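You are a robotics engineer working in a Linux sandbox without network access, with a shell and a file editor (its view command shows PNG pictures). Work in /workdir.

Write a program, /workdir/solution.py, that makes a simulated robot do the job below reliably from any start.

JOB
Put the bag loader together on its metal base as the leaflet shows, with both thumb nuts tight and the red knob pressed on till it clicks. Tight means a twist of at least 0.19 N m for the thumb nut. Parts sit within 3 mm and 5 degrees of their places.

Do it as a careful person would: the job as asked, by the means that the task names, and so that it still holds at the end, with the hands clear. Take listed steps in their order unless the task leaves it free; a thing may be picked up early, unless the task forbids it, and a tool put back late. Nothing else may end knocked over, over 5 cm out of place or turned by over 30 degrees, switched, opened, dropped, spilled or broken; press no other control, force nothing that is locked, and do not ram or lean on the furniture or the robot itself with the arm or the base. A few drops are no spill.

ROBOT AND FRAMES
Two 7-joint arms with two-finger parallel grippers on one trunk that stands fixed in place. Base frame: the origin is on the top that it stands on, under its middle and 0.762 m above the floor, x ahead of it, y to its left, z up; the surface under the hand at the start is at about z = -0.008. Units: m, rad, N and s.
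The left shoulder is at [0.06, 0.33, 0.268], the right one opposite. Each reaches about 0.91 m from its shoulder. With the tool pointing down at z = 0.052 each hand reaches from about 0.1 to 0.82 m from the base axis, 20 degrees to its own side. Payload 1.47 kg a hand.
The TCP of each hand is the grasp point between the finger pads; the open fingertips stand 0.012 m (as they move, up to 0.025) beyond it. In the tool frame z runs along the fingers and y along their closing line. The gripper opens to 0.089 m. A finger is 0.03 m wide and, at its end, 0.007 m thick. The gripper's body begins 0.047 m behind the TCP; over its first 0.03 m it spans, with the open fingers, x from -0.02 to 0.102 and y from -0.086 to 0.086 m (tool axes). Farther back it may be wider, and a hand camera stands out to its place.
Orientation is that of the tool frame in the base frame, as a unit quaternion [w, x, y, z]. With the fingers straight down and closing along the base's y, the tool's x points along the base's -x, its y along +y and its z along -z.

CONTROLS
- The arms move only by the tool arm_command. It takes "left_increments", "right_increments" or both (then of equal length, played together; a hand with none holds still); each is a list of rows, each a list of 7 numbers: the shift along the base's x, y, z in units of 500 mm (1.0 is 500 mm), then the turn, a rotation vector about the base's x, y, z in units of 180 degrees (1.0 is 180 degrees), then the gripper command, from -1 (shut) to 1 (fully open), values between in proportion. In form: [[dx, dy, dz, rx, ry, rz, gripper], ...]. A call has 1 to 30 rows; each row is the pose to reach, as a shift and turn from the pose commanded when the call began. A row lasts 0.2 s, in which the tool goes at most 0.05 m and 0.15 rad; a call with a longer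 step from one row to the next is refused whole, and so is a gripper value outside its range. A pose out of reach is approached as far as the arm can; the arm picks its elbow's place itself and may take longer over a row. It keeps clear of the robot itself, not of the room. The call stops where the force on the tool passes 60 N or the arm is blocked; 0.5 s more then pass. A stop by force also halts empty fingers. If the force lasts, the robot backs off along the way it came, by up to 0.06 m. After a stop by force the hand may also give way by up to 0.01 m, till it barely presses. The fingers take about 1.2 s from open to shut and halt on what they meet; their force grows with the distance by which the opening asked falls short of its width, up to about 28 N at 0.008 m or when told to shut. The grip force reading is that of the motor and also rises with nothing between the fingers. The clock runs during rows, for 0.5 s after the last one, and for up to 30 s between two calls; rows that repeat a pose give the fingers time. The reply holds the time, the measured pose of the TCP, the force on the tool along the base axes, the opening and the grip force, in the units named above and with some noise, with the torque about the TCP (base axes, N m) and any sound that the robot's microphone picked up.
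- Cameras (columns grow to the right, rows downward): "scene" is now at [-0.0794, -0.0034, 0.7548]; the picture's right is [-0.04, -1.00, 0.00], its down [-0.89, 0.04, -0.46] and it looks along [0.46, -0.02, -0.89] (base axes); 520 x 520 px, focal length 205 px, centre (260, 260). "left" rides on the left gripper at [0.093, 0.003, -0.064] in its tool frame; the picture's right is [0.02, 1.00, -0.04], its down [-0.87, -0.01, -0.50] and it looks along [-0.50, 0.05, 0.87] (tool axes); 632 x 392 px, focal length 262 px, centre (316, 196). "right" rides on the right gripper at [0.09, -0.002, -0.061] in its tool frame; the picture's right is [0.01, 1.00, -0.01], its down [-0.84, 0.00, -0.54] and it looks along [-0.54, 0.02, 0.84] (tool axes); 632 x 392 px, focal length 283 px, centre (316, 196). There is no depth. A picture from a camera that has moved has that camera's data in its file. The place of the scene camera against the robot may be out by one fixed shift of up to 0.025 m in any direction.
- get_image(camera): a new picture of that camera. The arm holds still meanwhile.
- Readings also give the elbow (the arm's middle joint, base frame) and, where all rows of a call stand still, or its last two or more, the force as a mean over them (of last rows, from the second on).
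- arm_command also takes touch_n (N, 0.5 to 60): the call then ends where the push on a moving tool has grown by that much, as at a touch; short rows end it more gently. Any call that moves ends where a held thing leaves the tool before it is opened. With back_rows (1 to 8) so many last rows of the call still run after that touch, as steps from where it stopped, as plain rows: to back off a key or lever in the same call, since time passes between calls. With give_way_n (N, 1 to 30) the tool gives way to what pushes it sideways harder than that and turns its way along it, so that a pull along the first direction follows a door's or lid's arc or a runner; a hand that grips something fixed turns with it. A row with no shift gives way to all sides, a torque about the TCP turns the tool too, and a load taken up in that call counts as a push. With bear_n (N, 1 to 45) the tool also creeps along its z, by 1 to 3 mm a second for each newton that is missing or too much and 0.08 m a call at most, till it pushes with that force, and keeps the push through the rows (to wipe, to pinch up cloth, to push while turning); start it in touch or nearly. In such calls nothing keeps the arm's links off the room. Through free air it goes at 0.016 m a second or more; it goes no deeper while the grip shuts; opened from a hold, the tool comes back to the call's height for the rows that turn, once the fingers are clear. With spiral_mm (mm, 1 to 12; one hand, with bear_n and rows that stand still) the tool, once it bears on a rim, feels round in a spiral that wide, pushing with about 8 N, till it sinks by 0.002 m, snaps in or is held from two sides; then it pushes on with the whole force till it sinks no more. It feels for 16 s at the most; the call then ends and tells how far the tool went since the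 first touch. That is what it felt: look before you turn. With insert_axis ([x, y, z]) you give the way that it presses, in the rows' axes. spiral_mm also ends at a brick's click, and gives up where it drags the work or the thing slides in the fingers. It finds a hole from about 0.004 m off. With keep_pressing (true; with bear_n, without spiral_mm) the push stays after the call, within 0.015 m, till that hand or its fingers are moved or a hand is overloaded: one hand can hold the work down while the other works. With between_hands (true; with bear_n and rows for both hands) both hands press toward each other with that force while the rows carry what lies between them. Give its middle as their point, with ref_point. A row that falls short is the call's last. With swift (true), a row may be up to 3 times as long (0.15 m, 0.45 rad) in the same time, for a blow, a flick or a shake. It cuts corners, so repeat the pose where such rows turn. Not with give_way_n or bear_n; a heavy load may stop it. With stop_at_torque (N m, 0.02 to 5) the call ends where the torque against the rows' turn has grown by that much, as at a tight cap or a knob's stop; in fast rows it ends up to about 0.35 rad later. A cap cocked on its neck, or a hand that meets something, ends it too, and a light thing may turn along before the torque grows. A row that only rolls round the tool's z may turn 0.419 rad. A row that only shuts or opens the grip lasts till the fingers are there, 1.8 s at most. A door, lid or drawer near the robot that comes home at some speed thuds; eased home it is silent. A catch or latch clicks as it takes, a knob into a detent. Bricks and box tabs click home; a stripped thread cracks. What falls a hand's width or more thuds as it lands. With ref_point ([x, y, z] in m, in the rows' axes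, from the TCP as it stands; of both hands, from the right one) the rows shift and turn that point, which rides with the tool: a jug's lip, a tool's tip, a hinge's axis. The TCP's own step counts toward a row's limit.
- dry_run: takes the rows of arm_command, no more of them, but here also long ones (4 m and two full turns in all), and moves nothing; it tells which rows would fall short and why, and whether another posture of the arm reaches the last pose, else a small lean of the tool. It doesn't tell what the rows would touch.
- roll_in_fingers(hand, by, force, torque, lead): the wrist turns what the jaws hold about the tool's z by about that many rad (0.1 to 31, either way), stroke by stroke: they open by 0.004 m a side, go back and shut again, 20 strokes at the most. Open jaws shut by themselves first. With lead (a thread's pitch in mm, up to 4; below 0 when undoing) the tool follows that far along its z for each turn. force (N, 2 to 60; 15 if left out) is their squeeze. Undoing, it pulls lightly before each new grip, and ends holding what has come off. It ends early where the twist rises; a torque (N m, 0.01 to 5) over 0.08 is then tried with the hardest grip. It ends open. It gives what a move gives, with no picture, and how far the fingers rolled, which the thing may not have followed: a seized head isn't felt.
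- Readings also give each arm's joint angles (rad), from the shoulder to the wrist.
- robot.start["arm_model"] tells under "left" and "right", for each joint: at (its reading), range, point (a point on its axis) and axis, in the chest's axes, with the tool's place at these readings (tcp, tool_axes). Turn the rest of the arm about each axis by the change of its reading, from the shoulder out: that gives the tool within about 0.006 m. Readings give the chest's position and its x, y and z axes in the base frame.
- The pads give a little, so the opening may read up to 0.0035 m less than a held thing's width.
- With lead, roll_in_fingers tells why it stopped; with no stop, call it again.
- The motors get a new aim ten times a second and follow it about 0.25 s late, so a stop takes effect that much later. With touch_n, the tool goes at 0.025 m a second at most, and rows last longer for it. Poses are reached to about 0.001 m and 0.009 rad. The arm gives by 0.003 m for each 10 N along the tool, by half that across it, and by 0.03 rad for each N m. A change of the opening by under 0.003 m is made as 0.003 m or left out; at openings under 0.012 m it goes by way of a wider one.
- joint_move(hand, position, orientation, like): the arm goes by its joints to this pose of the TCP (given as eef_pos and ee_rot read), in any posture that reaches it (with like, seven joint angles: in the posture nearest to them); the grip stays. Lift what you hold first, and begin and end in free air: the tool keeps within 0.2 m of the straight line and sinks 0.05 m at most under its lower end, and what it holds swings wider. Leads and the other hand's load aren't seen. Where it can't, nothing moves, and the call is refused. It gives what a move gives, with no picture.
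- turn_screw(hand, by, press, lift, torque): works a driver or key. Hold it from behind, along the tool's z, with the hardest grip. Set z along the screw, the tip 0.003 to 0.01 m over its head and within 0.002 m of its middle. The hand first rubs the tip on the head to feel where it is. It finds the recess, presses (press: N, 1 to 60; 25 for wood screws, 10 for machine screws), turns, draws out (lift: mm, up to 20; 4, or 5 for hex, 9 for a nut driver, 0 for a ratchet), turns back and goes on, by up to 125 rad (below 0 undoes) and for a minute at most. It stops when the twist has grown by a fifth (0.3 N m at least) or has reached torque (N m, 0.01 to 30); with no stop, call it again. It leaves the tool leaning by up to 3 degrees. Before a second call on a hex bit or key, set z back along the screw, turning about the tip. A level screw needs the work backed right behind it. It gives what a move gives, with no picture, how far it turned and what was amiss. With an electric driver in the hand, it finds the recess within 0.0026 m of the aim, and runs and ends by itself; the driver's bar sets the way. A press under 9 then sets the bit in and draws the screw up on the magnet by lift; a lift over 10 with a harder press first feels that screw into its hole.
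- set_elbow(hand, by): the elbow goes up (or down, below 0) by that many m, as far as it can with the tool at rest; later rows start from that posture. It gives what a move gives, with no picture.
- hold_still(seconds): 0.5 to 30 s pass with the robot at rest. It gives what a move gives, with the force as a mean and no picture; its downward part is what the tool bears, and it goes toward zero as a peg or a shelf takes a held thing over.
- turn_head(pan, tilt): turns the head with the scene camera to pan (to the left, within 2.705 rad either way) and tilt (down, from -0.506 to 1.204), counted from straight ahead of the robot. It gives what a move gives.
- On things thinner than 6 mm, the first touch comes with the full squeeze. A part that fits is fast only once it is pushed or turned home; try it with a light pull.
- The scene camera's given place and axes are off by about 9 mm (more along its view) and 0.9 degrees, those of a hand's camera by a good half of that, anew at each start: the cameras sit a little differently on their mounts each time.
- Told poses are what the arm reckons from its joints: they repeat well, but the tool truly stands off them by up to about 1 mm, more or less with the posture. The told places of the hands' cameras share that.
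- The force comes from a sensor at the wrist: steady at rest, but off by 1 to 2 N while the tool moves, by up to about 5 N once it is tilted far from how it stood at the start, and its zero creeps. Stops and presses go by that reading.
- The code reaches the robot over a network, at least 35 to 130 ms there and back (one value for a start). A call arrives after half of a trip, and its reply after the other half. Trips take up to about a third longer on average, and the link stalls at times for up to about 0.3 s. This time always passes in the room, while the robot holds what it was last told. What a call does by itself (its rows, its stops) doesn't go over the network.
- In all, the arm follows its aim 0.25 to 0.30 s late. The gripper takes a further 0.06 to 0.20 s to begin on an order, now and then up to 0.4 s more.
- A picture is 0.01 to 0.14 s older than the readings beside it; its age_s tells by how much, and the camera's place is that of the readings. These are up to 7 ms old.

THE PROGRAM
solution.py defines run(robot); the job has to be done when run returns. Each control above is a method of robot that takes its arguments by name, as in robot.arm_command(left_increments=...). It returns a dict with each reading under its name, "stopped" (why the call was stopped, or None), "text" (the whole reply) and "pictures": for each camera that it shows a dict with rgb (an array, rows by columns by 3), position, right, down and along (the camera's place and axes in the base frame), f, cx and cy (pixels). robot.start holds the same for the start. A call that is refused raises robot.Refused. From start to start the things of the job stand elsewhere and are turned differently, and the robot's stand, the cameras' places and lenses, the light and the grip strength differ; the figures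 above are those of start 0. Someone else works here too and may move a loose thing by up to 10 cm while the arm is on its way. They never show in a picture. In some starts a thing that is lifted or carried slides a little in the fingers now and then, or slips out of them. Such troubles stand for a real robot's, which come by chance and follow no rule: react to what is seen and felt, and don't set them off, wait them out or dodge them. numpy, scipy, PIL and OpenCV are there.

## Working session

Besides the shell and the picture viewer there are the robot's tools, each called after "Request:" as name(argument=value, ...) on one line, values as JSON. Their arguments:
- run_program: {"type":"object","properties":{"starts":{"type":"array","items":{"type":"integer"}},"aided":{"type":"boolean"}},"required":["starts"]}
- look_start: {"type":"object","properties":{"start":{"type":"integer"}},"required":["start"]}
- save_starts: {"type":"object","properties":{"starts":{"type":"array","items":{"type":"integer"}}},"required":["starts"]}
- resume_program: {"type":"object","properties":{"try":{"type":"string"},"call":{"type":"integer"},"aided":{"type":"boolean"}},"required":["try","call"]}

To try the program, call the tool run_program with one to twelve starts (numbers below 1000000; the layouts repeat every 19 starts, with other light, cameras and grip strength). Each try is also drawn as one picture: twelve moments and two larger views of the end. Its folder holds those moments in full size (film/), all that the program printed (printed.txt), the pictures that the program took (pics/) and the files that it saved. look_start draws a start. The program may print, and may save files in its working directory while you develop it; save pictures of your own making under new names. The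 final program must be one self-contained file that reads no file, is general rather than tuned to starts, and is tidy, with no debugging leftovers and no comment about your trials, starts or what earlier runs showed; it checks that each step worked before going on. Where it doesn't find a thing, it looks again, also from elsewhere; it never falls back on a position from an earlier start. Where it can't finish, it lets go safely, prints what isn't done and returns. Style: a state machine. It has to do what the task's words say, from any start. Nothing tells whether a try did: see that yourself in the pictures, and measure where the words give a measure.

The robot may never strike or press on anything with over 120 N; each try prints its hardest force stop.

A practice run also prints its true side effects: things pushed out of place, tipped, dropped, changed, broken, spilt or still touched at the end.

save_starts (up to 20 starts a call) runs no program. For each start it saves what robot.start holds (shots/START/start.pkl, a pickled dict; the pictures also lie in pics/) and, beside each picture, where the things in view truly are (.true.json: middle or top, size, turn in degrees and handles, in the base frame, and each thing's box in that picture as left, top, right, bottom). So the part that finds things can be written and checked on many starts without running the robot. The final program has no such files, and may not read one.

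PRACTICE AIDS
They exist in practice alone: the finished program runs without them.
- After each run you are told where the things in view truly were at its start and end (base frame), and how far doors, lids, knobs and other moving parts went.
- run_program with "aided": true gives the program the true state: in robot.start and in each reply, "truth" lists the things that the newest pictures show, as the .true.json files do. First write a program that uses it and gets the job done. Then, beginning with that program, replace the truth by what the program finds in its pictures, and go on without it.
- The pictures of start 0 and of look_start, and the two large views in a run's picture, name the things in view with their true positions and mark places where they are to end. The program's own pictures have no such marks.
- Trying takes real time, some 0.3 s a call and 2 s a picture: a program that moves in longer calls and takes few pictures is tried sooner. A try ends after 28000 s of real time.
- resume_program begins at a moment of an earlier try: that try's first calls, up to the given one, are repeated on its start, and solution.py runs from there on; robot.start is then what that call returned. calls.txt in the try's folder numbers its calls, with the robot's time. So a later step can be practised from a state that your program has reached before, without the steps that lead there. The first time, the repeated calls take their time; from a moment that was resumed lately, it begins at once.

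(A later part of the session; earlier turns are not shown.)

```bash
cd /workdir && cat src/g_job.py | head -520
```

```text
# ---------------------------------------------------------------- choosing a hold

# tool: the TCP's pose in the part's frame; width: the part's, between the jaws; opening: the jaws', on the way in.
Hold = collections.namedtuple("Hold", "cost tool width opening")


def holds(scene, seen):
    """All ways to take the part as it lies, whether or not there is room for them."""
    kit = scene.kit
    kind, shape = KINDS[seen.kind], kit.shapes[seen.kind]
    up = seen.pose[2, :3]
    upright = up[2] > np.cos(32 * DEG)
    if kind.symmetry <= 2:
        closings = np.vstack([np.eye(3), -np.eye(3)])
    elif abs(up[2]) > np.cos(32 * DEG):
        along_base = ring(1, 0, sides=4) @ (inverse(scene.base) @ seen.pose)[:3, :3]
        closings = [*ring(1, 0, sides=kind.symmetry), *unit(along_base * (1, 1, 0))]
    else:
        closings = [*unit(np.cross([UP, -UP], up)), UP, -UP]
    overlap = shape.extent(seen.pose)[1] - seen.pose[2, 3] + kind.bite * kit.mm[2]
    narrowest = np.ptp(shape.pieces[0][:, 1])
    grips = sorted({side * along for along in kind.grips for side in (1, -1)})
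    for closing in closings:
        spans = np.vstack(shape.pieces) @ closing
        width = np.ptp(spans)
        if width > 70 * MM or abs(closing @ up) > 0.72 or abs(spans.min() + spans.max()) > 2 * MM:
            continue
        inward = -UP if upright else unit(closing * (closing @ up) - up)
        axes = np.c_[np.cross(closing, inward), closing, inward]
        for along, lean, rise, slack in itertools.product(grips, (0, 18, -18, 35, -35), (0, 1.2, 3, 6), (12, 7)):
            if overlap - rise * MM < 1.6 * MM:
                continue
            tool = (frame(axes, (along * axes[:, 0] + rise * up) * MM) @ turn(y=lean * DEG)
                    @ shift(z=kind.bite * kit.mm[2] - pad_end(width)))
            skew = np.pi - tilt_of(tool)
            cost = (kind.grips.index(abs(along)) + rise / 3 + (12 - slack) / 4
                    + 4 * skew + 4 * (skew > 5 * DEG) + 5 * abs(closing[2]) + (width > 1.007 * narrowest))
            yield Hold(cost, tool, width, width + slack * MM)


def gripper_at(tool, opening, width=None):
    """The gripper as (shape, pose), with its fingers as deep as they come in closing on that width."""
    return gripper_shape(round(opening / MM)), tool @ shift(z=pad_end(opening if width is None else width))


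# ---------------------------------------------------------------- the job

# Places from which a hand surveys: mm to its own side of the board's middle, mm toward the leaflet, facing.
STATIONS = [(130, 80, 180), (150, 0, 90), (60, 20, 0), (220, 40, 230), (40, -20, 150)]
HOVER = 0.075
NUT_TORQUES = (0.28,) * 10 + (0.24, 0.21)
PRESS_LIMIT = 52
# How often a state may come up within one step of the leaflet.
MOST_VISITS = {"recover": 12, "survey": 16, "inspect": 28, "drag": 5, "pick": 14, "check": 12,
               "screw": 3, "press": 3, "square": 5}


class Job:
    """The state machine. Each state is a method that gives the next one; a Trouble leads to recover.

    At the start:   find_base -> calibrate_hand -> survey, for each hand
    For each part:  choose -> inspect -> choose -> pick -> carry -> insert -> check (-> screw or press -> check)
    Hemmed in:      drag -> review -> choose
    Held askew:     (hand_over ->) set_down -> choose
    Pusher shifted: square -> review
    After trouble:  recover -> review -> choose
    At the end:     finish
    """

    def __init__(self, robot):
        self.robot = robot
        readings = dict(robot.start)
        self.hands = [Hand(robot, name, readings) for name in ("left", "right")]
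        self.hand = self.hands[0]
        self.scene = Scene([(0, 0), *(hand.shoulder for hand in self.hands)])
        self.step = STEPS[0]
        self.bases = {}
        self.part = self.hold = self.held = self.seat = None
        self.views = []
        self.fastened = set()
        self.counts = collections.Counter()

    def run(self):
        state = self.find_base
        while state:
            self.counts[self.step, state] += 1
            if self.visits(state) > MOST_VISITS.get(state.__name__, np.inf):
                state = self.finish
            try:
                state = state()
            except (Trouble, self.robot.Refused) as trouble:
                print("Trouble:", trouble)
                state = self.recover

    # ------------------------------------------------------------ helpers

    @property
    def kind(self):
        return KINDS[self.step.kind]

    @property
    def shape(self):
        return self.scene.kit.shapes[self.step.kind]

    @property
    def hover(self):
        """The lift that takes the part clear of its seat."""
        return shift(z=self.kind.entry * self.scene.kit.mm[2] + 4 * MM)

    @property
    def other_hand(self):
        return next(hand for hand in self.hands if hand is not self.hand)

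    def visits(self, state):
        return self.counts[self.step, state]

    def use(self, hand):
        """Changes hands. The two arms reckon the same place differently, by up to a millimetre."""
        if hand is not self.hand:
            self.hand.park()
            if hand in self.bases and self.hand in self.bases:
                self.scene.base = self.bases[hand] @ inverse(self.bases[self.hand]) @ self.scene.base
            self.hand = hand

    def route(self, goal):
        """Up, across and down: high enough for gripper and load to clear the work and the leaflet."""
        def bodies(tool):
            load = [] if self.held is None else [(self.shape, tool @ self.held)]
            return [gripper_at(tool, FULL_OPENING, 20 * MM), *load]

        start = self.hand.aim
        top = max(shape.extent(pose)[1] for shape, pose in self.scene.assembly() + self.scene.parts()) + 12 * MM
        top += max(tool[2, 3] - shape.extent(pose)[0] for tool in (start, goal) for shape, pose in bodies(tool))
        top += 0.02 * (self.held is None)
        for height in top + np.array([0, 0.04, 0.08, 0.14]):
            way = [raised(start, height), raised(goal, height)]
            across = [tool for tool in self.hand.path(way, 0.1, 0.4) if tool[2, 3] > height - MM]
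            if all(clearance(*body, self.scene.leaflet()) > 5 * MM for tool in across for body in bodies(tool)):
                break
        return [*way, goal]

    def travel(self, goal):
        self.hand.go(*self.route(goal), stride=0.035 if self.held is None else 0.025)

    def withdraw(self):
        """Lets go, if the fingers hold anything, and lifts the hand clear."""
        hand = self.hand
        if hand.command < -0.99 and hand.opening > 2 * MM:
            hand.grip(hand.opening + 8 * MM)
        self.held = None
        back = hand.aim @ shift(z=-0.02)
        hand.go(back, self.route(back)[1], stride=0.015, exactly=False)

    def look_twice(self, hover):
        """Two views of what lies under this pose, from the side and from the pose itself, with open fingers."""
        hand, views = self.hand, []
        hand.open_wide()
        hover = self.route(hover)[1]
        sign = 1 if hand.wrist_turn(hover) > 0 else -1
        asides = [hover @ turn(z=sign * angle * DEG) for angle in (60, -60, 30, -30)]
        asides += [hover @ shift(0, y, -0.02) for y in (0.05, -0.05)]
        aside = next((pose for pose in asides if hand.reaches(*self.route(pose)[:2], hover)), shift(z=0.05) @ hover)
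        for pose in (self.route(aside)[1], hover):
            self.travel(pose)
            views.append(hand.look())
        return views

    def look_over(self, pose):
        """Two views of a place on the base."""
        hand = self.hand
        hovers = [tool_pose(pose[:3, 3] + 0.085 * UP, heading_and_lean(hand.aim)[0] + change) for change in (0, 1, -1)]
        return self.look_twice(min(hovers, key=lambda hover: round(hand.strain(hover) / 3)))

    def seats(self):
        """The part's seat on the base, in each turn that is as good. The knob goes where the pusher is."""
        seat = self.scene.kit.seat(self.step)
        if self.step == KNOB:
            seat[:2, 3] = self.scene.done[PUSHER][:2, 3]
        return [seat @ turn(z=2 * np.pi * k / self.kind.symmetry) for k in range(self.kind.symmetry)]

    def sits(self, step, pose):
        """Whether a part is in its place; pusher and knob may stand farther off, as they can be slid."""
        slack, twist = {"nut": (3.5, 0), "pusher": (18, 12), "knob": (20, 0)}.get(step.kind, (2.5, 3))
        proud = 0 if step in self.fastened else 1.2 * KINDS[step.kind].proud * MM
        return self.scene.sits(step, pose, slack * MM, twist * DEG, proud)

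    def has_room(self, seat, held, width, margin=0.0):
        """Whether a part held like this can go into the seat, with the hand fairly upright and room to let go."""
        tool = shift(z=3 * MM) @ self.scene.base @ seat @ inverse(held)
        return (tilt_of(held) > 155 * DEG
                and clearance(*gripper_at(tool, width + 8 * MM, width), self.scene.assembly()) > margin)

    def effort(self, hand, part, hold):
        """The extra cost of a hold that strains the arm, or that needs another hand or another close look."""
        tool, seats = part.pose @ hold.tool, self.seats()
        placing = min(hand.strain(self.scene.base @ seat @ hold.tool) for seat in seats) if len(seats) <= 2 else 0
        change = 0.5 * norm(rotvec(inverse(hand.aim) @ tool)) if hand is part.close else 2 * bool(part.close)
        return hand.strain(tool) + 0.5 * placing + 0.3 * (hand is not self.hand) + change

    def tightness(self, part, hold):
        """The extra cost of a hold with little room round it, or one that needs a change of grip."""
        scene, tool = self.scene, part.pose @ hold.tool
        others = [*scene.parts(but=part), *scene.assembly(), *scene.ground(), *scene.leaflet()]

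        def room(back):
            return clearance(*gripper_at(tool @ shift(z=-back * MM), hold.opening, hold.width), others) / MM

        margin = min(room(6), room(20), room(40)) if room(0) > -1 else 0
        if margin < 0.7:
            return np.inf if part.close else 8
        direct = any(self.has_room(seat, inverse(hold.tool), hold.width, MM) for seat in self.seats())
        return 3 * (margin < 4) + 1.5 * (room(0) < 0) + 6 * (not direct)

    def is_on_its_back(self, views, pose):
        """Whether a rail or bar shows its plain face. One that was not handled yet has to show it beyond doubt."""
        doubt = 0.027 if self.visits(self.pick) > 1 else 0.012
        return tilt_of(pose) < 0.6 and countersink_contrast(views, self.scene.kit, self.step.kind, pose) < doubt

    def way_out(self):
        """The least level shift after which the hand can raise its load without catching under the assembly."""
        tool, scene = self.hand.aim, self.scene
        bodies = [(self.shape, tool @ self.held), gripper_at(tool, self.hand.opening)]
        offsets = [shift(), *(shift(*point) for far in (8, 16, 30, 50) for point in ring(far * MM, 2 * MM, sides=12))]

        def is_clear(offset):
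            moves = [shift(z=rise * MM) @ offset for rise in range(0, 70, 8)]
            return all(clearance(shape, move @ pose, scene.assembly()) > 2.5 * MM
                       for shape, pose in bodies for move in moves)

        is_low = bodies[0][1][2, 3] < scene.base[2, 3]
        return next(filter(is_clear, offsets if is_low else []), shift())

    def measure_load(self, error):
        """Sees how the part sits in the fingers. Gives the view, or None if the part cannot go in like this."""
        if abs(self.hand.opening - self.hold.width) > 4 * MM:
            raise Trouble(f"the {self.kind.name} has left the fingers")
        view, cover = self.hand.look(), self.scene.assembly()
        pose, quality = fit_pose([view], self.shape, view.tool @ self.held, HELD, error, cover, view.tool)
        slid, better = fit_pose([view], self.shape, pose, SLID, 12 * MM, cover, view.tool)
        if better > quality + 0.06:
            pose, quality = slid, better
        self.held = inverse(view.tool) @ pose
        return view if quality > FAINT_FIT and self.has_room(self.seat, self.held, self.hand.opening) else None

    def lower(self, goal):
        """Lowers the load by feel, searching for the posts if it stands on them. Tells whether it got home."""
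        hand, deep = self.hand, 4 * MM
        allowed = deep + self.kind.proud * self.scene.kit.mm[2] + 2.7 * MM
        if any(hand.feel(shift(z=-deep) @ goal, force, 2 * MM) < allowed for force in (5, 8)):
            return True
        if self.step == PUSHER:
            return False
        hand.play([hand.aim] * 2, bear_n=5, spiral_mm=3, insert_axis=[0, 0, -1])
        return hand.feel(shift(z=goal[2, 3] - deep - hand.aim[2, 3]) @ hand.aim, 8, 2 * MM) < allowed

    def go_on(self, views):
        """Takes up the first step that the views do not show done."""
        scene = self.scene
        for step in [step for step in scene.done if step not in self.fastened]:
            (shape, pose), cover = scene.body(step), scene.assembly(but=[step])
            if step == PUSHER:
                guesses = [shift(*along * MM * scene.base[:3, 0]) @ pose for along in (0, -5, 5, 11)]
                pose, quality = scene.measure(views, shape, guesses, cover)
                scene.slide(pose)
            else:
                quality = fit_pose(views, shape, pose, STILL, 2.5 * MM, cover)[1]
            if quality < FAINT_FIT - 0.03 or not self.sits(step, pose):
                del scene.done[step]
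                scene.expect(step.kind, pose)
        if self.step in scene.done and PUSHER in scene.done and not scene.is_square(closely=self.visits(self.square) < 3):
            return self.square
        self.step = next((step for step in STEPS if step not in scene.done), None)
        return self.choose if self.step else self.finish

    # ------------------------------------------------------------ states: finding things

    def find_base(self):
        """Parks the arms and finds the metal base roughly with the head's camera."""
        for hand in self.hands:
            hand.park()
        attempt = self.visits(self.find_base) - 1
        if attempt:
            self.hand.call("turn_head", pan=(0, 0.3, -0.3)[attempt % 3], tilt=1.1)
        view = View(self.robot.get_image(camera="scene")["pictures"]["scene"])
        matches = spot(view, self.scene.kit.shapes["base"], np.array([0.35, 0, 0.03]), 0.45, cell=4 * MM)
        self.scene.base = matches[attempt // 3][1]
        return self.calibrate_hand

    def calibrate_hand(self):
        """Measures one hand's camera against the base, and the base's height by a light touch."""
        scene = self.scene
        hand = next(hand for hand in self.hands if hand not in self.bases)
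        self.use(hand)
        hand.open_wide()
        near, views = scene.base[:3, 3], []
        for heading, height in ((180, 0.2), (260, 0.1), (180, 0.1), (100, 0.1), (10, 0.1)):
            heading = hand.side * (heading - 15 * self.visits(self.recover)) * DEG
            goal = tool_pose(near + height * UP, heading) @ shift(x=-0.01)
            if hand.reaches(goal):
                hand.go(goal)
                views.append(hand.look())
        if len(views) < 3:
            raise Trouble(f"the {hand.name} hand cannot look round the base")
        base, kit, quality = calibrate(views, scene.kit, near)
        if quality < GOOD_FIT:
            raise Trouble(f"the {hand.name} camera does not show the base")
        hand.grip(0)
        top = frame(hand.aim[:3, :3], apply(base, (17 * kit.mm[0], 0, fingertips(0))))
        hand.go(shift(z=0.06) @ top, shift(z=0.015) @ top, stride=0.01)
        rise = hand.feel(shift(z=-8 * MM) @ top, 3, 1.5 * MM) - 8 * MM + hand.force[2] * 0.1 * MM
        hand.go(shift(z=0.09) @ top)
        if abs(rise) > 6 * MM:
            raise Trouble("the base is not felt where it is seen")
        hand.camera.error[:3] += rise * views[-1].told[2, :3]
        scene.kit = kit
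        scene.base = self.bases[hand] = shift(z=rise) @ base
        return self.survey

    def survey(self):
        """Looks over the board and the table round it, each time from another place."""
        scene = self.scene
        hand = min(self.bases, key=lambda hand: (self.counts[hand], hand is not self.hand))
        aside, back, facing = STATIONS[self.counts[hand] % len(STATIONS)]
        self.counts[hand] += 1
        self.use(hand)
        hand.open_wide()
        over = apply(scene.base, np.array([-20 - hand.side * aside, back, 220]) * MM)
        goal = tool_pose(over, yaw_of(scene.base) + (90 + hand.side * facing) * DEG)
        if hand.reaches(*self.route(goal)):
            self.travel(goal)
            thorough = self.visits(self.inspect) or self.visits(self.survey) > 2
            scene.update([hand.look()], apply(goal, (-0.08, 0, 0)), 0.33, self.step.kind if thorough else None)
        return self.choose if len(self.bases) == len(self.hands) else self.calibrate_hand

    def choose(self):
        """Chooses the part for this step, and the easiest hand and hold for which there is room."""
        scene = self.scene
        candidates = [seen for seen in scene.loose if seen.kind == self.step.kind]
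        if not candidates:
            return self.survey
        part = self.part = max(candidates, key=lambda seen: (
            bool(seen.close), seen.support + 0.2 * (apart(seen.pose, scene.base) < 0.1)))
        options = list(itertools.product(self.hands, holds(scene, part)))
        queue, refused = sorted((hold.cost, 0, k) for k, (_, hold) in enumerate(options)), []
        while queue and queue[0][0] < TOO_COSTLY and len(refused) < 25:
            cost, weighed, k = heapq.heappop(queue)
            hand, hold = options[k]
            tool = part.pose @ hold.tool
            if any(hand is other and norm(rotvec(inverse(pose) @ tool)) < 5 * DEG for other, pose in refused):
                continue
            if weighed < 2:
                cost += self.tightness(part, hold) if weighed else self.effort(hand, part, hold)
                heapq.heappush(queue, (cost, weighed + 1, k))
                continue
            self.use(hand)
            if hand.reaches(*self.route(tool @ shift(z=-HOVER)), tool):
                self.hold = hold
                return self.pick if part.close is hand else self.inspect
            refused.append((hand, tool))
        scene.loose = [seen for seen in scene.loose if seen is not part]
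        return self.drag if part.close else self.choose

    def inspect(self):
        """Measures the part and its neighbours from nearby."""
        scene, expected = self.scene, self.part.pose
        enough = GOOD_FIT - 0.02 * max(0, self.visits(self.inspect) - 3)

        def is_close(seen):
            return apart(seen.pose, expected) < 0.04

        self.views = self.look_twice(expected @ self.hold.tool @ shift(z=-HOVER))
        scene.loose = [seen for seen in scene.loose if not is_close(seen)]
        scene.update(self.views, expected[:3, 3], 0.14, self.step.kind)
        scene.loose = [seen._replace(close=self.hand if is_close(seen) else None) for seen in scene.loose
                       if seen.support > enough or not is_close(seen)]
        for seen in scene.loose:
            if seen.close and seen.kind == self.step.kind and self.sits(self.step, seen.pose):
                self.seat = min(self.seats(), key=lambda seat: norm(rotvec(inverse(scene.base @ seat) @ seen.pose)))
                return self.check
        return self.choose

    # ------------------------------------------------------------ states: handling a part

    def drag(self):
        """Draws a part that the jaws cannot get round into the open, with the shut fingertips on its top."""
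        scene, part = self.scene, self.part
        others = [*scene.parts(), *scene.assembly(), *scene.ground()]
        easy = sorted(holds(scene, part), key=lambda hold: hold.cost)[:64]

        def helps(way):
            moved = part._replace(pose=shift(*way) @ part.pose)
            room = min(clearance(self.shape, shift(*t * way + 4 * MM * UP) @ part.pose, others) for t in (0.5, 1))
            tools = (moved.pose @ hold.tool for hold in easy if self.tightness(moved, hold) < np.inf)
            return room > -MM and any(hand.strain(tool) < 10 for tool in tools for hand in self.hands)

        ways = [scene.base[:3, :3] @ way for far in (18, 35, 55) for way in ring(far * MM, 0, sides=12)]
        way = next(filter(helps, ways), 0.03 * unit((part.pose - scene.base)[:3, 3] * (1, 1, 0)))

        def cost(hand, tool):
            room = min(clearance(*gripper_at(shift(*t * way) @ tool, 0), others + scene.leaflet()) for t in (0, 1))
            return hand.strain(tool) + (room < 4 * MM) + TOO_COSTLY * (room < MM) + 100 * apart(tool, part.pose)

        top = np.r_[part.pose[:2, 3], self.shape.extent(part.pose)[1] + fingertips(0)]
        tools = [tool_pose(top, yaw_of(scene.base) + heading * DEG) @ shift(x=aside * MM)
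                 for heading in range(0, 360, 30) for aside in (0, 13, -13)]
        hand, tool = min(itertools.product(self.hands, tools), key=lambda option: cost(*option))
        if cost(hand, tool) > TOO_COSTLY:
            raise Trouble(f"no hand can get at the {self.kind.name}")
        scene.expect(part.kind, shift(*way / 2) @ part.pose)
        self.use(hand)
        hand.grip(0)
        self.travel(shift(z=0.04) @ tool)
        if hand.feel(shift(z=-0.012) @ tool, 3) > 2 * MM:
            hand.play(hand.path([shift(*way) @ hand.aim], 3 * MM, 0.1), bear_n=4)
        self.withdraw()
        return self.review

    def pick(self):
        """Takes the part, after a last look that it is still there."""
        hand, scene, hold = self.hand, self.scene, self.hold
        rest = [seen._replace(close=None) for seen in scene.loose if seen is not self.part]
        scene.loose = [*rest, self.part._replace(close=None)]
        tool = self.part.pose @ hold.tool
        hand.grip(hold.opening)
        self.travel(tool @ shift(z=-HOVER))
        if hand.feel(tool @ shift(z=-0.03), 8) > 3 * MM:
            raise Trouble(f"the hand met something above the {self.kind.name}")
        view = hand.look()
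        if fit_pose([view], self.shape, self.part.pose, STILL, 2 * MM, scene.assembly())[1] < FAINT_FIT:
            raise Trouble(f"the {self.kind.name} has moved")
        pose, _ = fit_pose([*self.views, view], self.shape, self.part.pose, STILL, 1 * MM, scene.assembly())
        if hand.feel(pose @ hold.tool, 8) > 3 * MM:
            raise Trouble(f"the fingers met something on the way to the {self.kind.name}")
        hand.grip(0)
        if abs(hand.opening - hold.width) > 4 * MM:
            raise Trouble(f"the fingers missed the {self.kind.name}")
        self.held = inverse(hold.tool)
        self.held[[0, 2], 3] = (inverse(hand.pose) @ pose)[[0, 2], 3]
        if self.is_on_its_back([*self.views, view], pose):
            self.held = self.held @ turn(x=np.pi)
        free = self.way_out() @ hand.aim
        for goal in (free, self.hover @ free):
            if not hand.is_at(goal) and all(hand.feel(goal, force) > 3 * MM for force in (8, 10)):
                self.held = None
                raise Trouble(f"the {self.kind.name} is stuck")
        scene.loose = rest
        for each in self.hands:
            each.clicked = False
        return self.carry

    def carry(self):
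        """Brings the part over its seat, if it can be put in the way it is held."""
        hand, held = self.hand, self.held
        tools = [(self.scene.base @ seat @ inverse(held), seat) for seat in self.seats()]
        tools = [(tool, seat) for tool, seat in tools if self.has_room(seat, held, hand.opening)]
        for tool, seat in tools:
            if is_near(self.hover @ tool, hand.aim, 15 * MM, 15 * DEG):
                self.seat = seat
                return self.insert
        for tool, seat in sorted(tools, key=lambda option: hand.strain(option[0])):
            if hand.reaches(*self.route(tool)):
                self.seat = seat
                self.travel(self.route(tool)[1])
                return self.insert
        return self.hand_over if tilt_of(held) < 115 * DEG else self.set_down

    def hand_over(self):
        """Passes a part that lay on its side or back to the other hand, which takes it the right way up."""
        giver, taker, scene = self.hand, self.other_hand, self.scene
        given, slack = inverse(self.held), 24 * MM
        in_the_way = [gripper_at(given, giver.opening + slack, giver.opening), gripper_at(given, giver.opening)]
        options = sorted(holds(scene, Sighting(self.step.kind, np.eye(4), 1)), key=lambda hold: hold.cost)
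        hold = next((hold for hold in options
                     if clearance(*gripper_at(hold.tool, hold.width), in_the_way) > 8 * MM), None)
        if hold is None:
            return self.set_down
        facing = Rotation.align_vectors([(0, giver.side, 0)], [(hold.tool - given)[:3, 2]])[0].as_matrix()
        meetings = [shift(x, 0, z) @ turn(y=spin * DEG) @ frame(facing)
                    for x, z, spin in itertools.product((0.27, 0.35), (0.17, 0.25), range(0, 360, 30))]
        meetings = [(pose @ given, pose @ hold.tool) for pose in meetings]
        meetings.sort(key=lambda pair: giver.strain(pair[0]) + taker.strain(pair[1]))
        for offer, take in meetings[:12]:
            room = min(clearance(*gripper_at(tool, FULL_OPENING), scene.leaflet()) for tool in (offer, take))
            if room > 0.02 and giver.reaches(*self.route(offer)):
                break
        else:
            return self.set_down
        self.travel(offer)
        taker.grip(hold.width + slack)
        taker.go(take @ shift(z=-0.08))
        if taker.feel(take, 8) > 3 * MM:
            raise Trouble(f"the {taker.name} hand did not get to the {self.kind.name}")
        taker.grip(0)
        if abs(taker.opening - hold.width) > 4 * MM:
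            raise Trouble(f"the {taker.name} hand missed the {self.kind.name}")
        giver.grip(giver.opening + slack)
        self.use(taker)
        self.hold, self.held = hold, inverse(hold.tool)
        return self.set_down

    def set_down(self):
        """Lays the part on a free patch of the board, as upright as the hand can lean, to take it anew."""
        hand, scene, held = self.hand, self.scene, self.held
        skew = np.pi - tilt_of(held)
        lean = min(skew, np.clip(skew - 18 * DEG, 38 * DEG, 58 * DEG))
        others = [*scene.parts(), *scene.assembly(), *scene.leaflet()]
        options = []
        for x, y, yaw in itertools.product((-230, -190, -150, 190, 215), (-60, -10, 40, 90), range(0, 360, 30)):
            pose = scene.base @ scene.kit.at(x, y, 0) @ turn(z=yaw * DEG)
            pose = nudged(pose, np.r_[0, 0, 0, (lean - skew) * unit(heading_and_lean(pose @ inverse(held))[1])])
            bodies = [(self.shape, pose), gripper_at(pose @ inverse(held), hand.opening)]
            down = shift(z=scene.height(0) - min(shape.extent(place)[0] for shape, place in bodies))
            tool = down @ pose @ inverse(held)
            cramp = max(0, *(0.27 - norm(pose[:2, 3] - each.shoulder) for each in self.hands))
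            cost = hand.strain(tool) + 3 * apart(tool, hand.aim) + abs(x) / 100 + 100 * cramp
            options.append((cost, tool, [(shape, down @ place) for shape, place in bodies]))
        options.sort(key=lambda option: option[0])
        for (limit, margin), (cost, tool, bodies) in itertools.product([(10, 0.035), (10, 0.01), (25, 0.005)], options):
```

```bash
cd /workdir && sed -n 520,680p src/g_job.py
```

```text
        for (limit, margin), (cost, tool, bodies) in itertools.product([(10, 0.035), (10, 0.01), (25, 0.005)], options):
            if cost < limit and all(clearance(*body, others) > margin for body in bodies) \
                    and hand.reaches(*self.route(tool)):
                self.travel(shift(z=0.03) @ tool)
                hand.feel(shift(z=-4 * MM) @ tool, 4)
                scene.expect(self.step.kind, tool @ held)
                self.withdraw()
                return self.review if self.visits(self.insert) else self.choose
        raise Trouble(f"there is no free place for the {self.kind.name}")

    def insert(self):
        """Lines the part up by sight, lowers it by feel and lets go."""
        hand, scene, hover = self.hand, self.scene, self.hover
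        if not self.measure_load(4 * MM):
            return self.set_down
        goal = hover @ scene.base @ self.seat @ inverse(self.held)
        hand.go(raised(goal, hand.aim[2, 3]), stride=6 * MM)
        if hand.is_at(goal) or hand.feel(goal, 6) < 2 * MM:
            view = self.measure_load(2 * MM)
            if not view:
                return self.set_down
            base = scene.measure_base([view], STILL, [(self.shape, view.tool @ self.held)])
            goal = base @ self.seat @ inverse(self.held)
            hand.feel(hover @ goal, 6)
            if self.lower(goal):
                scene.expect(self.step.kind, base @ self.seat)
                self.withdraw()
                return self.check
        hand.feel(hover @ hand.aim, 10)
        return self.insert if self.visits(self.insert) % 3 else self.set_down

    def check(self):
        """Sees whether the part sits in its place, and goes on to fasten it, or to the next step."""
        scene, kind, step = self.scene, self.kind, self.step
        if step == KNOB and any(hand.clicked for hand in self.hands):
            self.fastened.add(step)
        guesses = [shift(z=proud * MM) @ scene.base @ self.seat for proud in {0, kind.proud}]
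        views = self.look_over(guesses[-1])
        pose, quality = scene.measure(views, self.shape, guesses, scene.assembly())
        scene.base = scene.measure_base(views, NESTED, [(self.shape, pose)])
        if quality < FAINT_FIT or not self.sits(step, pose):
            self.fastened.discard(step)
            raise Trouble(f"the {kind.name} does not sit in its place")
        self.seat = scene.seated(step, pose)
        if step == KNOB:
            scene.done[PUSHER][:2, 3] = self.seat[:2, 3]
        if kind.proud and step not in self.fastened:
            return self.screw if step.kind == "nut" else self.press
        scene.done[step] = self.seat
        scene.loose = [seen for seen in scene.loose if seen.kind != step.kind or apart(seen.pose, pose) > 0.015]
        return self.go_on(views)

    def screw(self):
        """Runs the nut down its stud and tightens it; one that has jammed is backed off first."""
        hand, scene = self.hand, self.scene
        width = np.ptp(self.shape.pieces[0][:, 1])
        middle = (scene.base @ self.seat)[:3, 3]
        tool = tool_pose(middle + pad_end(width) * UP, heading_and_lean(hand.aim)[0])
        hand.grip(width + 12 * MM)
        self.travel(shift(z=0.04) @ tool)
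        if hand.feel(shift(z=3 * MM) @ tool, 8) > 3 * MM:
            raise Trouble("the fingers met something on the way to the thumb nut")
        if self.visits(self.screw) > 1:
            hand.call("roll_in_fingers", hand=hand.name, by=-2.0, torque=0.35)
        for torque in NUT_TORQUES:
            if "torque asked" in hand.call("roll_in_fingers", hand=hand.name, by=8.0, lead=1.0, torque=torque)["text"]:
                self.fastened.add(self.step)
                break
            hand.go(tool)
        self.withdraw()
        return self.check

    def press(self):
        """Presses the knob down with the shut fingertips, harder step by step, till it clicks."""
        hand = self.hand
        top = self.scene.base @ self.seat
        tool = tool_pose(np.r_[top[:2, 3], self.shape.extent(top)[1] + fingertips(0)], heading_and_lean(hand.aim)[0])
        hand.grip(0)
        self.travel(shift(z=0.025) @ tool)
        rest = hand.force
        if abs(hand.feel(shift(z=-5 * MM) @ tool, 3, 2 * MM) - 7 * MM) > 5 * MM:
            raise Trouble("the knob is not felt where it is seen")
        aims = [hand.aim]
        while not hand.clicked and norm(hand.force - rest) < PRESS_LIMIT and len(aims) < 18:
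            # The arm bends aside under load, which would drag the pusher along its slide.
            drift = (hand.pose - tool)[:2, 3] - 0.25 * MM * (hand.force - rest)[:2]
            aims.append(shift(*-drift.clip(-2 * MM, 2 * MM), -2 * MM) @ aims[-1])
            if hand.play([aims[-1]] * 2)["stopped"]:
                break
        hand.play([*aims[::-1], shift(z=5 * MM) @ aims[0]])
        self.withdraw()
        return self.check

    def square(self):
        """Takes the pusher between the jaws where it stands, and slides it to its place."""
        hand, scene = self.hand, self.scene
        shape, pose = scene.body(PUSHER)
        seat, width = scene.base @ scene.kit.seat(PUSHER), np.ptp(shape.pieces[0][:, 1])
        goal = min((tool_pose(seat[:3, 3] + (pad_end(width) - MM) * UP, yaw_of(seat) + half) for half in (0, np.pi)),
                   key=hand.strain)
        tool = shift(*(pose - seat)[:2, 3]) @ goal
        hand.grip(width + 14 * MM)
        self.travel(shift(z=0.05) @ tool)
        if hand.feel(tool, 8) > 3 * MM:
            raise Trouble("the fingers met something on the way to the pusher block")
        hand.grip(0)
        hand.feel(goal, 8, MM)
        scene.slide(shift(*(hand.pose - goal)[:2, 3]) @ seat)
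        self.withdraw()
        return self.review

    # ------------------------------------------------------------ states: troubles and the end

    def recover(self):
        """Gets clear after a trouble, and takes the step up again from what is in the fingers."""
        hand, scene = self.hand, self.scene
        if len(self.bases) < len(self.hands):
            return self.calibrate_hand if self.bases else self.find_base
        self.other_hand.open_wide()
        self.other_hand.park()
        if self.held is not None:
            hand.grip(0)
            if hand.opening > 3 * MM:
                hand.feel(self.route(hand.aim)[0], 10)
                return self.carry if self.visits(self.recover) % 2 else self.set_down
            scene.expect(self.step.kind, hand.aim @ self.held)
        self.withdraw()
        return self.review if apart(hand.aim, scene.base) < 0.16 else self.choose

    def review(self):
        """Sees that the parts fitted so far are still in their places."""
        if not self.scene.done:
            return self.choose
        views = self.look_over(self.scene.base @ shift(x=-0.02, z=0.04))
        self.scene.base = self.scene.measure_base(views, NESTED, [])
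        return self.go_on(views)

    def finish(self):
        """Lets go safely, takes the hands clear and tells what is not done."""
        try:
            if self.held is not None and self.hand.opening > 3 * MM:
                self.hand.feel(shift(z=-0.15) @ self.hand.aim, 5)
            if self.hand.command < 1:
                self.withdraw()
            self.hand.park()
        except (Trouble, self.robot.Refused) as trouble:
            print("The hand could not be parked:", trouble)
        missing = [KINDS[step.kind].name for step in STEPS
                   if step not in self.scene.done or step == PUSHER and not self.scene.is_square(closely=False)]
        print("Not done: " + ", ".join(missing) if missing else "The bag loader is put together.")


def run(robot):
    Job(robot).run()
```

```bash
cd /workdir && cat src/a_geom.py src/b_kit.py src/e_hand.py
```

```text
import collections
import copy
import functools
import heapq
import itertools

import cv2
import numpy as np
from scipy.spatial import ConvexHull
from scipy.spatial.transform import Rotation

MM = 0.001
DEG = np.pi / 180
UP = np.array([0.0, 0.0, 1.0])


# ---------------------------------------------------------------- frames

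def frame(rot=None, pos=(0, 0, 0)):
    """The 4 x 4 pose with this rotation matrix and position."""
    pose = np.eye(4)
    if rot is not None:
        pose[:3, :3] = rot
    pose[:3, 3] = pos
    return pose


def shift(x=0.0, y=0.0, z=0.0):
    return frame(pos=(x, y, z))


def turn(x=0.0, y=0.0, z=0.0):
    return frame(cv2.Rodrigues(np.array([x, y, z], float))[0])


def nudge(six):
    """The pose made of a shift and a rotation vector."""
    pose = turn(*six[3:6])
    pose[:3, 3] = six[:3]
    return pose


def nudged(pose, six):
    """The pose shifted along, and turned about, the outer frame's axes at its own origin."""
    return frame(turn(*six[3:6])[:3, :3] @ pose[:3, :3], pose[:3, 3] + six[:3])


def apply(pose, points):
    return np.asarray(points) @ pose[:3, :3].T + pose[:3, 3]


def inverse(pose):
    return np.linalg.inv(pose)


def rotvec(pose):
    return Rotation.from_matrix(pose[:3, :3]).as_rotvec()


def yaw_of(pose):
    return np.arctan2(pose[1, 0], pose[0, 0])


def tilt_of(pose):
    return np.arccos(np.clip(pose[2, 2], -1, 1))


def wrap(angle):
    return (angle + np.pi) % (2 * np.pi) - np.pi


def norm(vectors):
    return np.linalg.norm(vectors, axis=-1)


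def apart(pose, other):
    """The level distance between two poses."""
    return norm(pose[:2, 3] - other[:2, 3])


def is_near(pose, other, distance, angle):
    error = inverse(pose) @ other
    return norm(error[:3, 3]) < distance and norm(rotvec(error)) < angle


def unit(vectors):
    return vectors / np.maximum(norm(vectors), 1e-12)[..., None]


# ---------------------------------------------------------------- shapes

def box(xs, ys, zs):
    return np.array(list(itertools.product(xs, ys, zs)), float)


def ring(radius, z, x=0.0, y=0.0, sides=24):
    angles = np.arange(sides) * 2 * np.pi / sides
    return np.c_[x + radius * np.cos(angles), y + radius * np.sin(angles), np.full(sides, z)]


def lathe(profile, x=0.0, y=0.0, sides=24):
    return np.vstack([ring(radius, z, x, y, sides) for radius, z in profile])


def rim(radius, z, x=0.0, sides=12):
    """The edges round a hole in the upper face (z over 0) or the lower one."""
    corners = ring(radius, z, x, sides=sides)
    normal = np.sign(z) * UP
    return [(a, b, normal, normal) for a, b in zip(corners, np.roll(corners, 1, axis=0))]


class Shape:
    """A rigid body made of convex pieces, with sample points along its edges.

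    pieces are clouds of corners; lines are further edges (start, end, normals of both faces);
    bevel is the radius to which the edges are rounded.
    """

    def __init__(self, pieces, lines=(), colour=None, bevel=0.0, spacing=2 * MM):
        self.pieces = [np.asarray(piece) for piece in pieces]
        self.colour = colour
        self.bevel = bevel
        self.planes = []
        edges = [(*line, True) for line in lines]
        for corners in self.pieces:
            hull = ConvexHull(corners)
            self.planes.append(np.unique(hull.equations.round(6), axis=0))
            for i, neighbours in enumerate(hull.neighbors):
                for k, j in enumerate(neighbours):
                    first, second = hull.equations[i, :3], hull.equations[j, :3]
                    if j > i and first @ second < 0.9999:
                        a, b = corners[np.delete(hull.simplices[i], k)]
                        edges.append((a, b, first, second, first @ second < 0.8))
        samples = []
        for a, b, first, second, sharp in edges:
            count = max(1, round(norm(b - a) / spacing))
            samples += [(a + (b - a) * (k + 0.5) / count, unit(b - a), first, second, sharp)
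                        for k in range(count)]
        self.points, self.tangents, self.first, self.second, self.sharp = map(np.array, zip(*samples))

    def hides(self, eye, points):
        """Which of the points (own frame) are hidden from the eye by this body."""
        hidden = np.zeros(len(points), bool)
        rays = eye - points
        for planes in self.planes:
            outside = points @ planes[:, :3].T + planes[:, 3] + 0.05 * MM
            rate = rays @ planes[:, :3].T
            cut = -outside / np.where(abs(rate) < 1e-12, 1e-12, rate)
            enter = np.where(rate < 0, cut, 0).max(axis=1).clip(0)
            leave = np.where(rate >= 0, cut, 1).min(axis=1).clip(None, 1)
            hidden |= enter < leave
        return hidden

    def distance(self, points):
        """A lower bound on each point's distance from the body; below zero inside it."""
        return np.min([(points @ p[:, :3].T + p[:, 3]).max(axis=1) for p in self.planes], axis=0)

    def extent(self, pose):
        """The heights of the body's lowest and highest points in this pose."""
        heights = apply(pose, np.vstack(self.pieces))[:, 2]
        return heights.min(), heights.max()


def clearance(shape, pose, others):
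    """About how far the shape in this pose stays from the others, a list of (shape, pose)."""
    gaps = [1.0]
    for other, place in others:
        to_other = inverse(place) @ pose
        gaps += [other.distance(apply(to_other, shape.points)).min(),
                 shape.distance(apply(inverse(to_other), other.points[::3])).min()]
    return min(gaps)


# ---------------------------------------------------------------- the kit and the gripper

# bite: how far the pads reach below the middle; grips: how far off its middle to hold it, the best first;
# symmetry: how many turns about z leave it the same; entry: the lift at which it is clear of what locates it;
# proud: how high it rests before it is fastened;
# rests: heights over the board at which it may lie; falls: turns about x and y by which it may lie toppled.
# Lengths are mm of the drawing, angles degrees.
Kind = collections.namedtuple("Kind", "name bite grips symmetry entry proud rests falls")
KINDS = {
    "plate": Kind("nose plate", 1.6, (17, 24, 0, 53), 1, 3, 0, (12, 0, -9), []),
    "rail": Kind("guide rail", 1.5, (0, 12, 30, 48), 2, 38, 0, (0, -9), [(90, 0)]),
    "bar": Kind("bridge bar", 4, (0, 8, 25, 42), 2, 20, 0, (8, 0, -9), [(90, 0)]),
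    "nut": Kind("thumb nut", 3, (0, 7), 12, 12, 6, (0, -9), [(90, 0), (180, 0)]),
    "pusher": Kind("pusher block", 3, (0, 7), 2, 14, 0, (0, -9), [(90, 0), (0, 90), (149, 0), (0, 141)]),
    "knob": Kind("red knob", 2, (0, 7), 12, 11, 1, (0, -9), [(73, 0), (90, 0), (180, 0)]),
}

# The leaflet's steps in their order: the part, its middle on the base (mm of the drawing) and its turn.
Step = collections.namedtuple("Step", "kind seat yaw")
STEPS = [
    Step("plate", (-25, 0, 2), 0),
    Step("rail", (0, 39, 9), 0),
    Step("rail", (0, -39, 9), 0),
    Step("bar", (-35, 0, 22), 90 * DEG),
    Step("nut", (-35, 39, 34), 0),
    Step("nut", (-35, -39, 34), 0),
    Step("pusher", (28, 0, 10), 90 * DEG),
    Step("knob", (28, 0, 39), 0),
]
PUSHER, KNOB = SLIDING = STEPS[-2:]


class Kit:
    """The kit's drawing in mm, stretched to the measured scale across and in height.

    A part's origin is the middle of its body, x runs along it and the jaws close along its y.
    The base's origin is the middle of its top; its studs stand on the side of negative x.
    """

    def __init__(self, across=0.95, height=0.95):
        self.across, self.height = across, height
        self.mm = np.array([across, across, height]) * MM
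        arc = np.linspace(90, 270, 21) * DEG
        outline = [*zip(35 * np.cos(arc) - 50, 28 * np.sin(arc)), (85, -28), (85, 28)]
        posts = [lathe([(2.9, 0), (2.9, top - 1.3), (1.8, top)], x, y, 16)
                 for x, top in ((-35, 38), (35, 13.5)) for y in (-39, 39)]
        stem = [lathe([(8, 6), (8, 16)]), lathe([(3.8, 16), (3.8, 24.8), (2.7, 26.3)], sides=16)]
        head = lathe([(8, -8), (12.9, 0), (12.9, 9), (8.9, 13)], sides=32)
        nut = apply(turn(z=15 * DEG), lathe([(14, -2.8), (14, 8)], sides=12))
        board = [box((-300, 260), (-120, 180), (-39, -30)), box((-67, 67), (-57, 57), (-30, -22)),
                 *[box((x - 5, x + 5), (102, 168), (-30, -18)) for x in (-70, 30)],
                 *[box((100, 140), (y - 4, y + 4), (-30, -22)) for y in (-55, -5)]]
        table = box((-900, 900), (-900, 900), (-80, -39))
        behind = [(x, y, z) for x in (-330, 290) for y, z in ((192, -39), (360, 230), (420, 230), (420, -39))]
        self.board = Shape([piece * self.mm for piece in (*board, table)], spacing=30 * MM)
        self.leaflet_zone = Shape([behind * self.mm], spacing=50 * MM)
        self.countersinks = {"rail": box((-35, 35), [0], [9]), "bar": box((-39, 39), [0], [4])}
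        self.shapes = {
            "base": self.shape([box((-60, 60), (-50, 50), (-30, 0)), *posts], [], "white", 1.0),
            "plate": self.shape([[(x, y, z) for x, y in outline for z in (-2, 2)]],
                                [(4.8, 1.2, 15), (4.8, 1.2, 70)], "black"),
            "rail": self.shape([box((-58, 58), (-9, 9), (-9, 9))], [(3.9, 8, -35), (3.9, 8, 35)], "blue"),
            "bar": self.shape([box((-52, 52), (-12, 12), (-4, 4))], [(3.9, 3, -39), (3.9, 3, 39)], "yellow"),
            "nut": self.shape([nut, lathe([(8, -8), (8, -2.8)])], [(3.1, 8, 0)], "yellow"),
            "pusher": self.shape([box((-28, 28), (-15, 15), (-6, 6)), *stem], [], "white", 0.5),
            "knob": self.shape([head, lathe([(8, -13), (8, -8)])], [], "red"),
        }

    def shape(self, pieces, holes, colour, bevel=0.0):
        lines = [(a * self.mm, b * self.mm, *normals) for radius, z, x in holes for side in (1, -1)
                 for a, b, *normals in rim(radius, side * z, x)]
        return Shape([np.asarray(piece) * self.mm for piece in pieces], lines, colour, bevel * MM)

    def at(self, x, y, z):
        return frame(pos=self.mm * (x, y, z))

    def seat(self, step):
        return self.at(*step.seat) @ turn(z=step.yaw)


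FULL_OPENING = 88.9 * MM


def pad_end(opening):
    """How far the pads end beyond the TCP; the fingers swing on links of 55 mm."""
    return np.sqrt(0.055 ** 2 - (opening / 2 - 9 * MM) ** 2) - 31.1 * MM


def fingertips(opening):
    return pad_end(opening) + 1.4 * MM


@functools.lru_cache(maxsize=None)
def finger_cover(opening_mm):
    """A slightly oversized pair of fingers: what they hide from the hand's camera."""
    inner, tip = opening_mm / 2 - 1, pad_end(opening_mm * MM) / MM + 2
    finger = np.vstack([box((-17.5, 17.5), (inner, inner + 9), (tip - 60, tip)),
                        box((-8, 8), (inner, inner + 19), (tip - 60, tip - 5)),
                        box((-17, 17), (inner, inner + 38), (tip - 70, tip - 42))])
    return Shape([finger * (1, side, 1) * MM for side in (1, -1)], spacing=1.0)


@functools.lru_cache(maxsize=None)
def gripper_shape(opening_mm):
    """Fingers, knuckles, body and camera in the tool frame, with the pads ending at z = 0."""
    inner, back = opening_mm / 2, pad_end(opening_mm * MM) / MM
    finger = np.vstack([box((-16, 16), (inner, inner + 6.5), (-40, 1.4)),
                        box((-6, 6), [inner + 15], [-8]), box((-16, 16), [inner + 34], (-68, -52))])
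    body = [box((-20, 20), (-inner - 42, inner + 42), (-back - 100, -back - 50)),
            lathe([(40, -back - 77), (55, -back - 150), (55, -back - 300)], sides=8),
            box((0, 116), (-26, 26), (-back - 115, -back - 46))]
    return Shape([piece * MM for piece in (finger, finger * (1, -1, 1), *body)], spacing=10 * MM)


# ---------------------------------------------------------------- moving a hand

POINT_DOWN = turn(y=np.pi)
TOO_COSTLY = 35


class Trouble(Exception):
    """A step went wrong in a way that a new attempt may mend."""


def tool_pose(position, heading, lean=(0, 0, 0)):
    """The tool pointing down, with its camera looking toward heading, then leaned by a rotation vector."""
    return frame(pos=position) @ turn(*lean) @ turn(z=heading) @ POINT_DOWN


def heading_and_lean(pose):
    axis = np.cross(-UP, pose[:3, 2])
    lean = unit(axis) * np.arctan2(norm(axis), -pose[2, 2])
    return yaw_of(turn(*-lean) @ pose @ POINT_DOWN), lean


def raised(pose, height):
    """The pose moved straight up to at least this height."""
    return shift(z=max(0.0, height - pose[2, 3])) @ pose


class Arm:
    """An arm's chain of joints."""

    def __init__(self, start, name):
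        model = start["arm_model"][name]
        chest = frame(np.transpose(start["chest axes"]), start["chest position"])
        self.joints, self.limits = np.array(model["at"]), np.array(model["range"]).T
        self.points, self.axes = apply(chest, model["point"]), unit(model["axis"] @ chest[:3, :3].T)
        self.tool = chest @ frame(np.transpose(model["tool_axes"]), model["tcp"])

    def forward(self, joints):
        """The tool's pose at these joint angles, and each joint's point and axis."""
        motion, points, axes = np.eye(4), [], []
        for point, axis, angle in zip(self.points, self.axes, joints - self.joints):
            points.append(apply(motion, point))
            axes.append(motion[:3, :3] @ axis)
            motion = motion @ nudge(np.r_[point, axis * angle]) @ shift(*-point)
        return motion @ self.tool, np.array(points), np.array(axes)

    def solve(self, pose, joints):
        """The joint angles near these that reach the pose without the third joint's help, or None."""
        for _ in range(15):
            tool, points, axes = self.forward(joints)
            error = np.r_[(pose - tool)[:3, 3], 0.2 * rotvec(pose @ inverse(tool))]
            if norm(error) < 0.3 * MM:
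                return joints
            rates = np.c_[np.cross(axes, tool[:3, 3] - points), 0.2 * axes]
            rates[2] = 0
            step = rates @ np.linalg.solve(rates.T @ rates + 1e-4 * np.eye(6), error)
            joints = joints + step / max(1, abs(step).max() / 0.5)
        return None


class Hand:
    """One arm with its gripper and camera. Both hands share the latest readings."""

    def __init__(self, robot, name, readings):
        self.robot, self.name, self.readings = robot, name, readings
        self.side = 1 if name == "left" else -1
        self.arm = Arm(robot.start, name)
        self.shoulder = self.arm.points[0, :2]
        self.camera = Camera()
        self.aim = self.pose
        self.command = 1.0
        self.clicked = False

    @property
    def pose(self):
        w, x, y, z = self.readings[self.name + "_ee_rot"]
        return frame(Rotation.from_quat([x, y, z, w]).as_matrix(), self.readings[self.name + "_eef_pos"])

    @property
    def joints(self):
        return np.array(self.readings[self.name + "_joint angles"])

    @property
    def opening(self):
        return self.readings[self.name + "_gripper_width"]

    @property
    def force(self):
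        return np.array(self.readings[self.name + "_wrist_force"])

    def call(self, control, **arguments):
        reply = getattr(self.robot, control)(**arguments)
        self.readings.update(reply)
        self.aim = self.pose
        self.clicked |= any(sound in str(reply.get("heard")) for sound in ("snap", "click"))
        return reply

    def look(self):
        view = View(self.robot.get_image(camera=self.name)["pictures"][self.name], self.camera, self.opening)
        self.camera.note_mount(inverse(self.pose) @ view.told)
        return view

    def bearing(self, pose):
        """The direction from the shoulder to the pose."""
        return np.arctan2(*(pose[:2, 3] - self.shoulder)[::-1])

    def wrist_turn(self, pose):
        """About where the wrist's last joint stands in this pose; its ends are near half a turn."""
        return wrap(heading_and_lean(pose)[0] - self.bearing(pose) - np.pi)

    def elbow_out(self, joints):
        """How far the elbow stands out to the side, where there may be a wall."""
        return max(0, self.side * (self.arm.forward(joints)[1][3, 1] - self.shoulder[1]) - 0.05)

    def posture(self, pose):
        """The joint angles that reach the pose with the elbow on top, or swivelled inward if need be; or None."""
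        seed = [-self.side * self.bearing(pose), -0.2, 0, 2.1, 0, 1.1, self.side * self.wrist_turn(pose)]
        joints = self.arm.solve(pose, np.array(seed))
        while joints is not None and self.elbow_out(joints) and joints[2] < 0.9:
            joints = self.arm.solve(pose, joints + (-0.15, 0, 0.15, 0, 0, 0, 0))
        return None if joints is None else np.r_[joints[:6], wrap(joints[6])]

    def strain(self, pose):
        """How awkward the pose is: a joint near its stop, the wrist nearly straight, the tool leaning,
        the hand close to the robot, or the elbow out to the side."""
        joints = self.posture(pose)
        if joints is None:
            return TOO_COSTLY
        wrist, camera = apply(pose, [(0, 0, -0.25), (0.1, 0, -0.08)])[:, :2]
        other_shoulder = self.shoulder * (1, -1)
        reach, twist = norm(wrist - self.shoulder), abs(joints[6])
        travel_left = np.minimum(joints - self.arm.limits[0], self.arm.limits[1] - joints)
        bind = max(0, 0.1 - travel_left.min(), 0.4 - joints[5], abs(joints[4]) - 1.7)
        cramp = max(0, 0.225 - reach, reach - 0.59, 0.22 - norm(wrist - other_shoulder),
                    0.13 - norm(camera - [self.shoulder, other_shoulder]).min(), 0.1 - norm(camera))
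        return ((twist / 2.5) ** 8 + 0.1 * twist + 3 * abs(reach - 0.36) + 50 * bind + 200 * cramp
                + 80 * self.elbow_out(joints) + (np.pi - tilt_of(pose)) ** 2)

    def path(self, goals, stride, swing):
        """Poses in short steps through the goals; a wide turn goes the way that the wrist allows."""
        here, poses, wrist = self.aim, [], self.side * self.joints[6]
        for goal in goals:
            (heading, lean), (new_heading, new_lean) = heading_and_lean(here), heading_and_lean(goal)
            change, way = wrap(new_heading - heading), goal[:3, 3] - here[:3, 3]
            wrist += change - wrap(self.bearing(goal) - self.bearing(here))
            if abs(change) > 0.5 or norm(way[:2]) > 0.06:
                joints = self.posture(goal)
                turns = round(((0 if joints is None else self.side * joints[6]) - wrist) / (2 * np.pi))
                change, wrist = change + 2 * np.pi * turns, wrist + 2 * np.pi * turns
            count = int(max(norm(way) / stride, (abs(change) + norm(new_lean - lean)) / swing)) + 1
            poses += [tool_pose(here[:3, 3] + t * way, heading + t * change, lean + t * (new_lean - lean))
                      for t in np.arange(1, count + 1) / count]
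            here = goal
        return poses

    def rows(self, poses):
        here = self.aim
        rows = [np.r_[(pose[:3, 3] - here[:3, 3]) / 0.5, rotvec(pose @ inverse(here)) / np.pi, self.command]
                for pose in poses]
        return {self.name + "_increments": np.round(rows, 7).tolist()}

    def reaches(self, *goals):
        try:
            return "fall short" not in self.robot.dry_run(**self.rows(self.path(goals, 1.0, 1.0)))["text"]
        except self.robot.Refused:
            return False

    def is_at(self, pose):
        return is_near(pose, self.pose, 4 * MM, 2 * DEG)

    def play(self, poses, **options):
        """Plays the poses as the rows of one call, and keeps track of the pose then commanded."""
        reply = self.call("arm_command", **self.rows(poses), **options)
        if not reply["stopped"] and (self.is_at(poses[-1]) or norm(self.force) > 5):
            self.aim = poses[-1]
        return reply

    def swing(self, pose):
        """Goes to the pose by the joints, if the arm can, which keeps its posture from drifting."""
        joints = self.posture(pose)
        if joints is None:
            return
        x, y, z, w = Rotation.from_matrix(pose[:3, :3]).as_quat().tolist()
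        try:
            reply = self.call("joint_move", hand=self.name, position=pose[:3, 3].tolist(), orientation=[w, x, y, z],
                              like=joints.tolist())
        except self.robot.Refused:
            return
        if reply["stopped"]:
            raise Trouble(reply["stopped"])
        if self.is_at(pose):
            self.aim = pose

    def glide(self, goal, stride, slack):
        """Goes straight to the goal and comes to rest there, or at most slack short of it."""
        for _ in range(3):
            stopped = self.play([*self.path([goal], stride, 0.135), goal][:30])["stopped"]
            if self.is_at(goal) and "held thing" not in (stopped or ""):
                return
            if stopped:
                raise Trouble(stopped)
        if norm((goal - self.pose)[:3, 3]) >= slack:
            raise Trouble(f"the {self.name} hand did not get through")

    def go(self, *goals, stride=0.035, exactly=True):
        """Goes through the goals by a way that should be free."""
        for k, goal in enumerate(goals, 1):
            is_wide = apart(goal, self.aim) > 0.05 or norm(rotvec(goal @ inverse(self.aim))) > 0.25
            if is_wide or self.elbow_out(self.joints) and goal[2, 3] > self.aim[2, 3] + 0.05:
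                for pose in self.path([goal], 0.12, 1.6):
                    self.swing(pose)
            if exactly and k == len(goals):
                self.glide(goal, stride, 0)
            elif not self.is_at(goal):
                self.glide(goal, stride, 0.035)

    def feel(self, goal, force, stride=3 * MM):
        """Goes slowly and straight toward the goal till it meets this force. Gives the distance left."""
        poses = self.path([goal], max(stride, norm((goal - self.aim)[:3, 3]) / 28), 0.1)
        way = unit((goal - self.aim)[:3, 3])
        stopped = self.play(poses + poses[-1:], touch_n=force)["stopped"] or ""
        left = (goal - self.pose)[:3, 3] @ way
        if "row's line" in stopped:
            self.aim = shift(*-left * way) @ goal
        if "held thing" in stopped:
            raise Trouble(stopped)
        return left

    def grip(self, opening):
        self.command = float(np.clip(2 * opening / FULL_OPENING - 1, -1, 1))
        return self.play([self.aim] * 2)

    def open_wide(self):
        if self.command < 1:
            self.grip(FULL_OPENING)

    def park(self):
        goal = tool_pose(np.r_[self.shoulder + (0.24, self.side * 0.09), 0.26], self.side * 150 * DEG)
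        if not self.is_at(goal):
            up = raised(self.aim @ shift(z=-0.04), 0.17)
            self.go(up, shift(x=max(0.0, 0.26 - up[0, 3])) @ up, goal)
```

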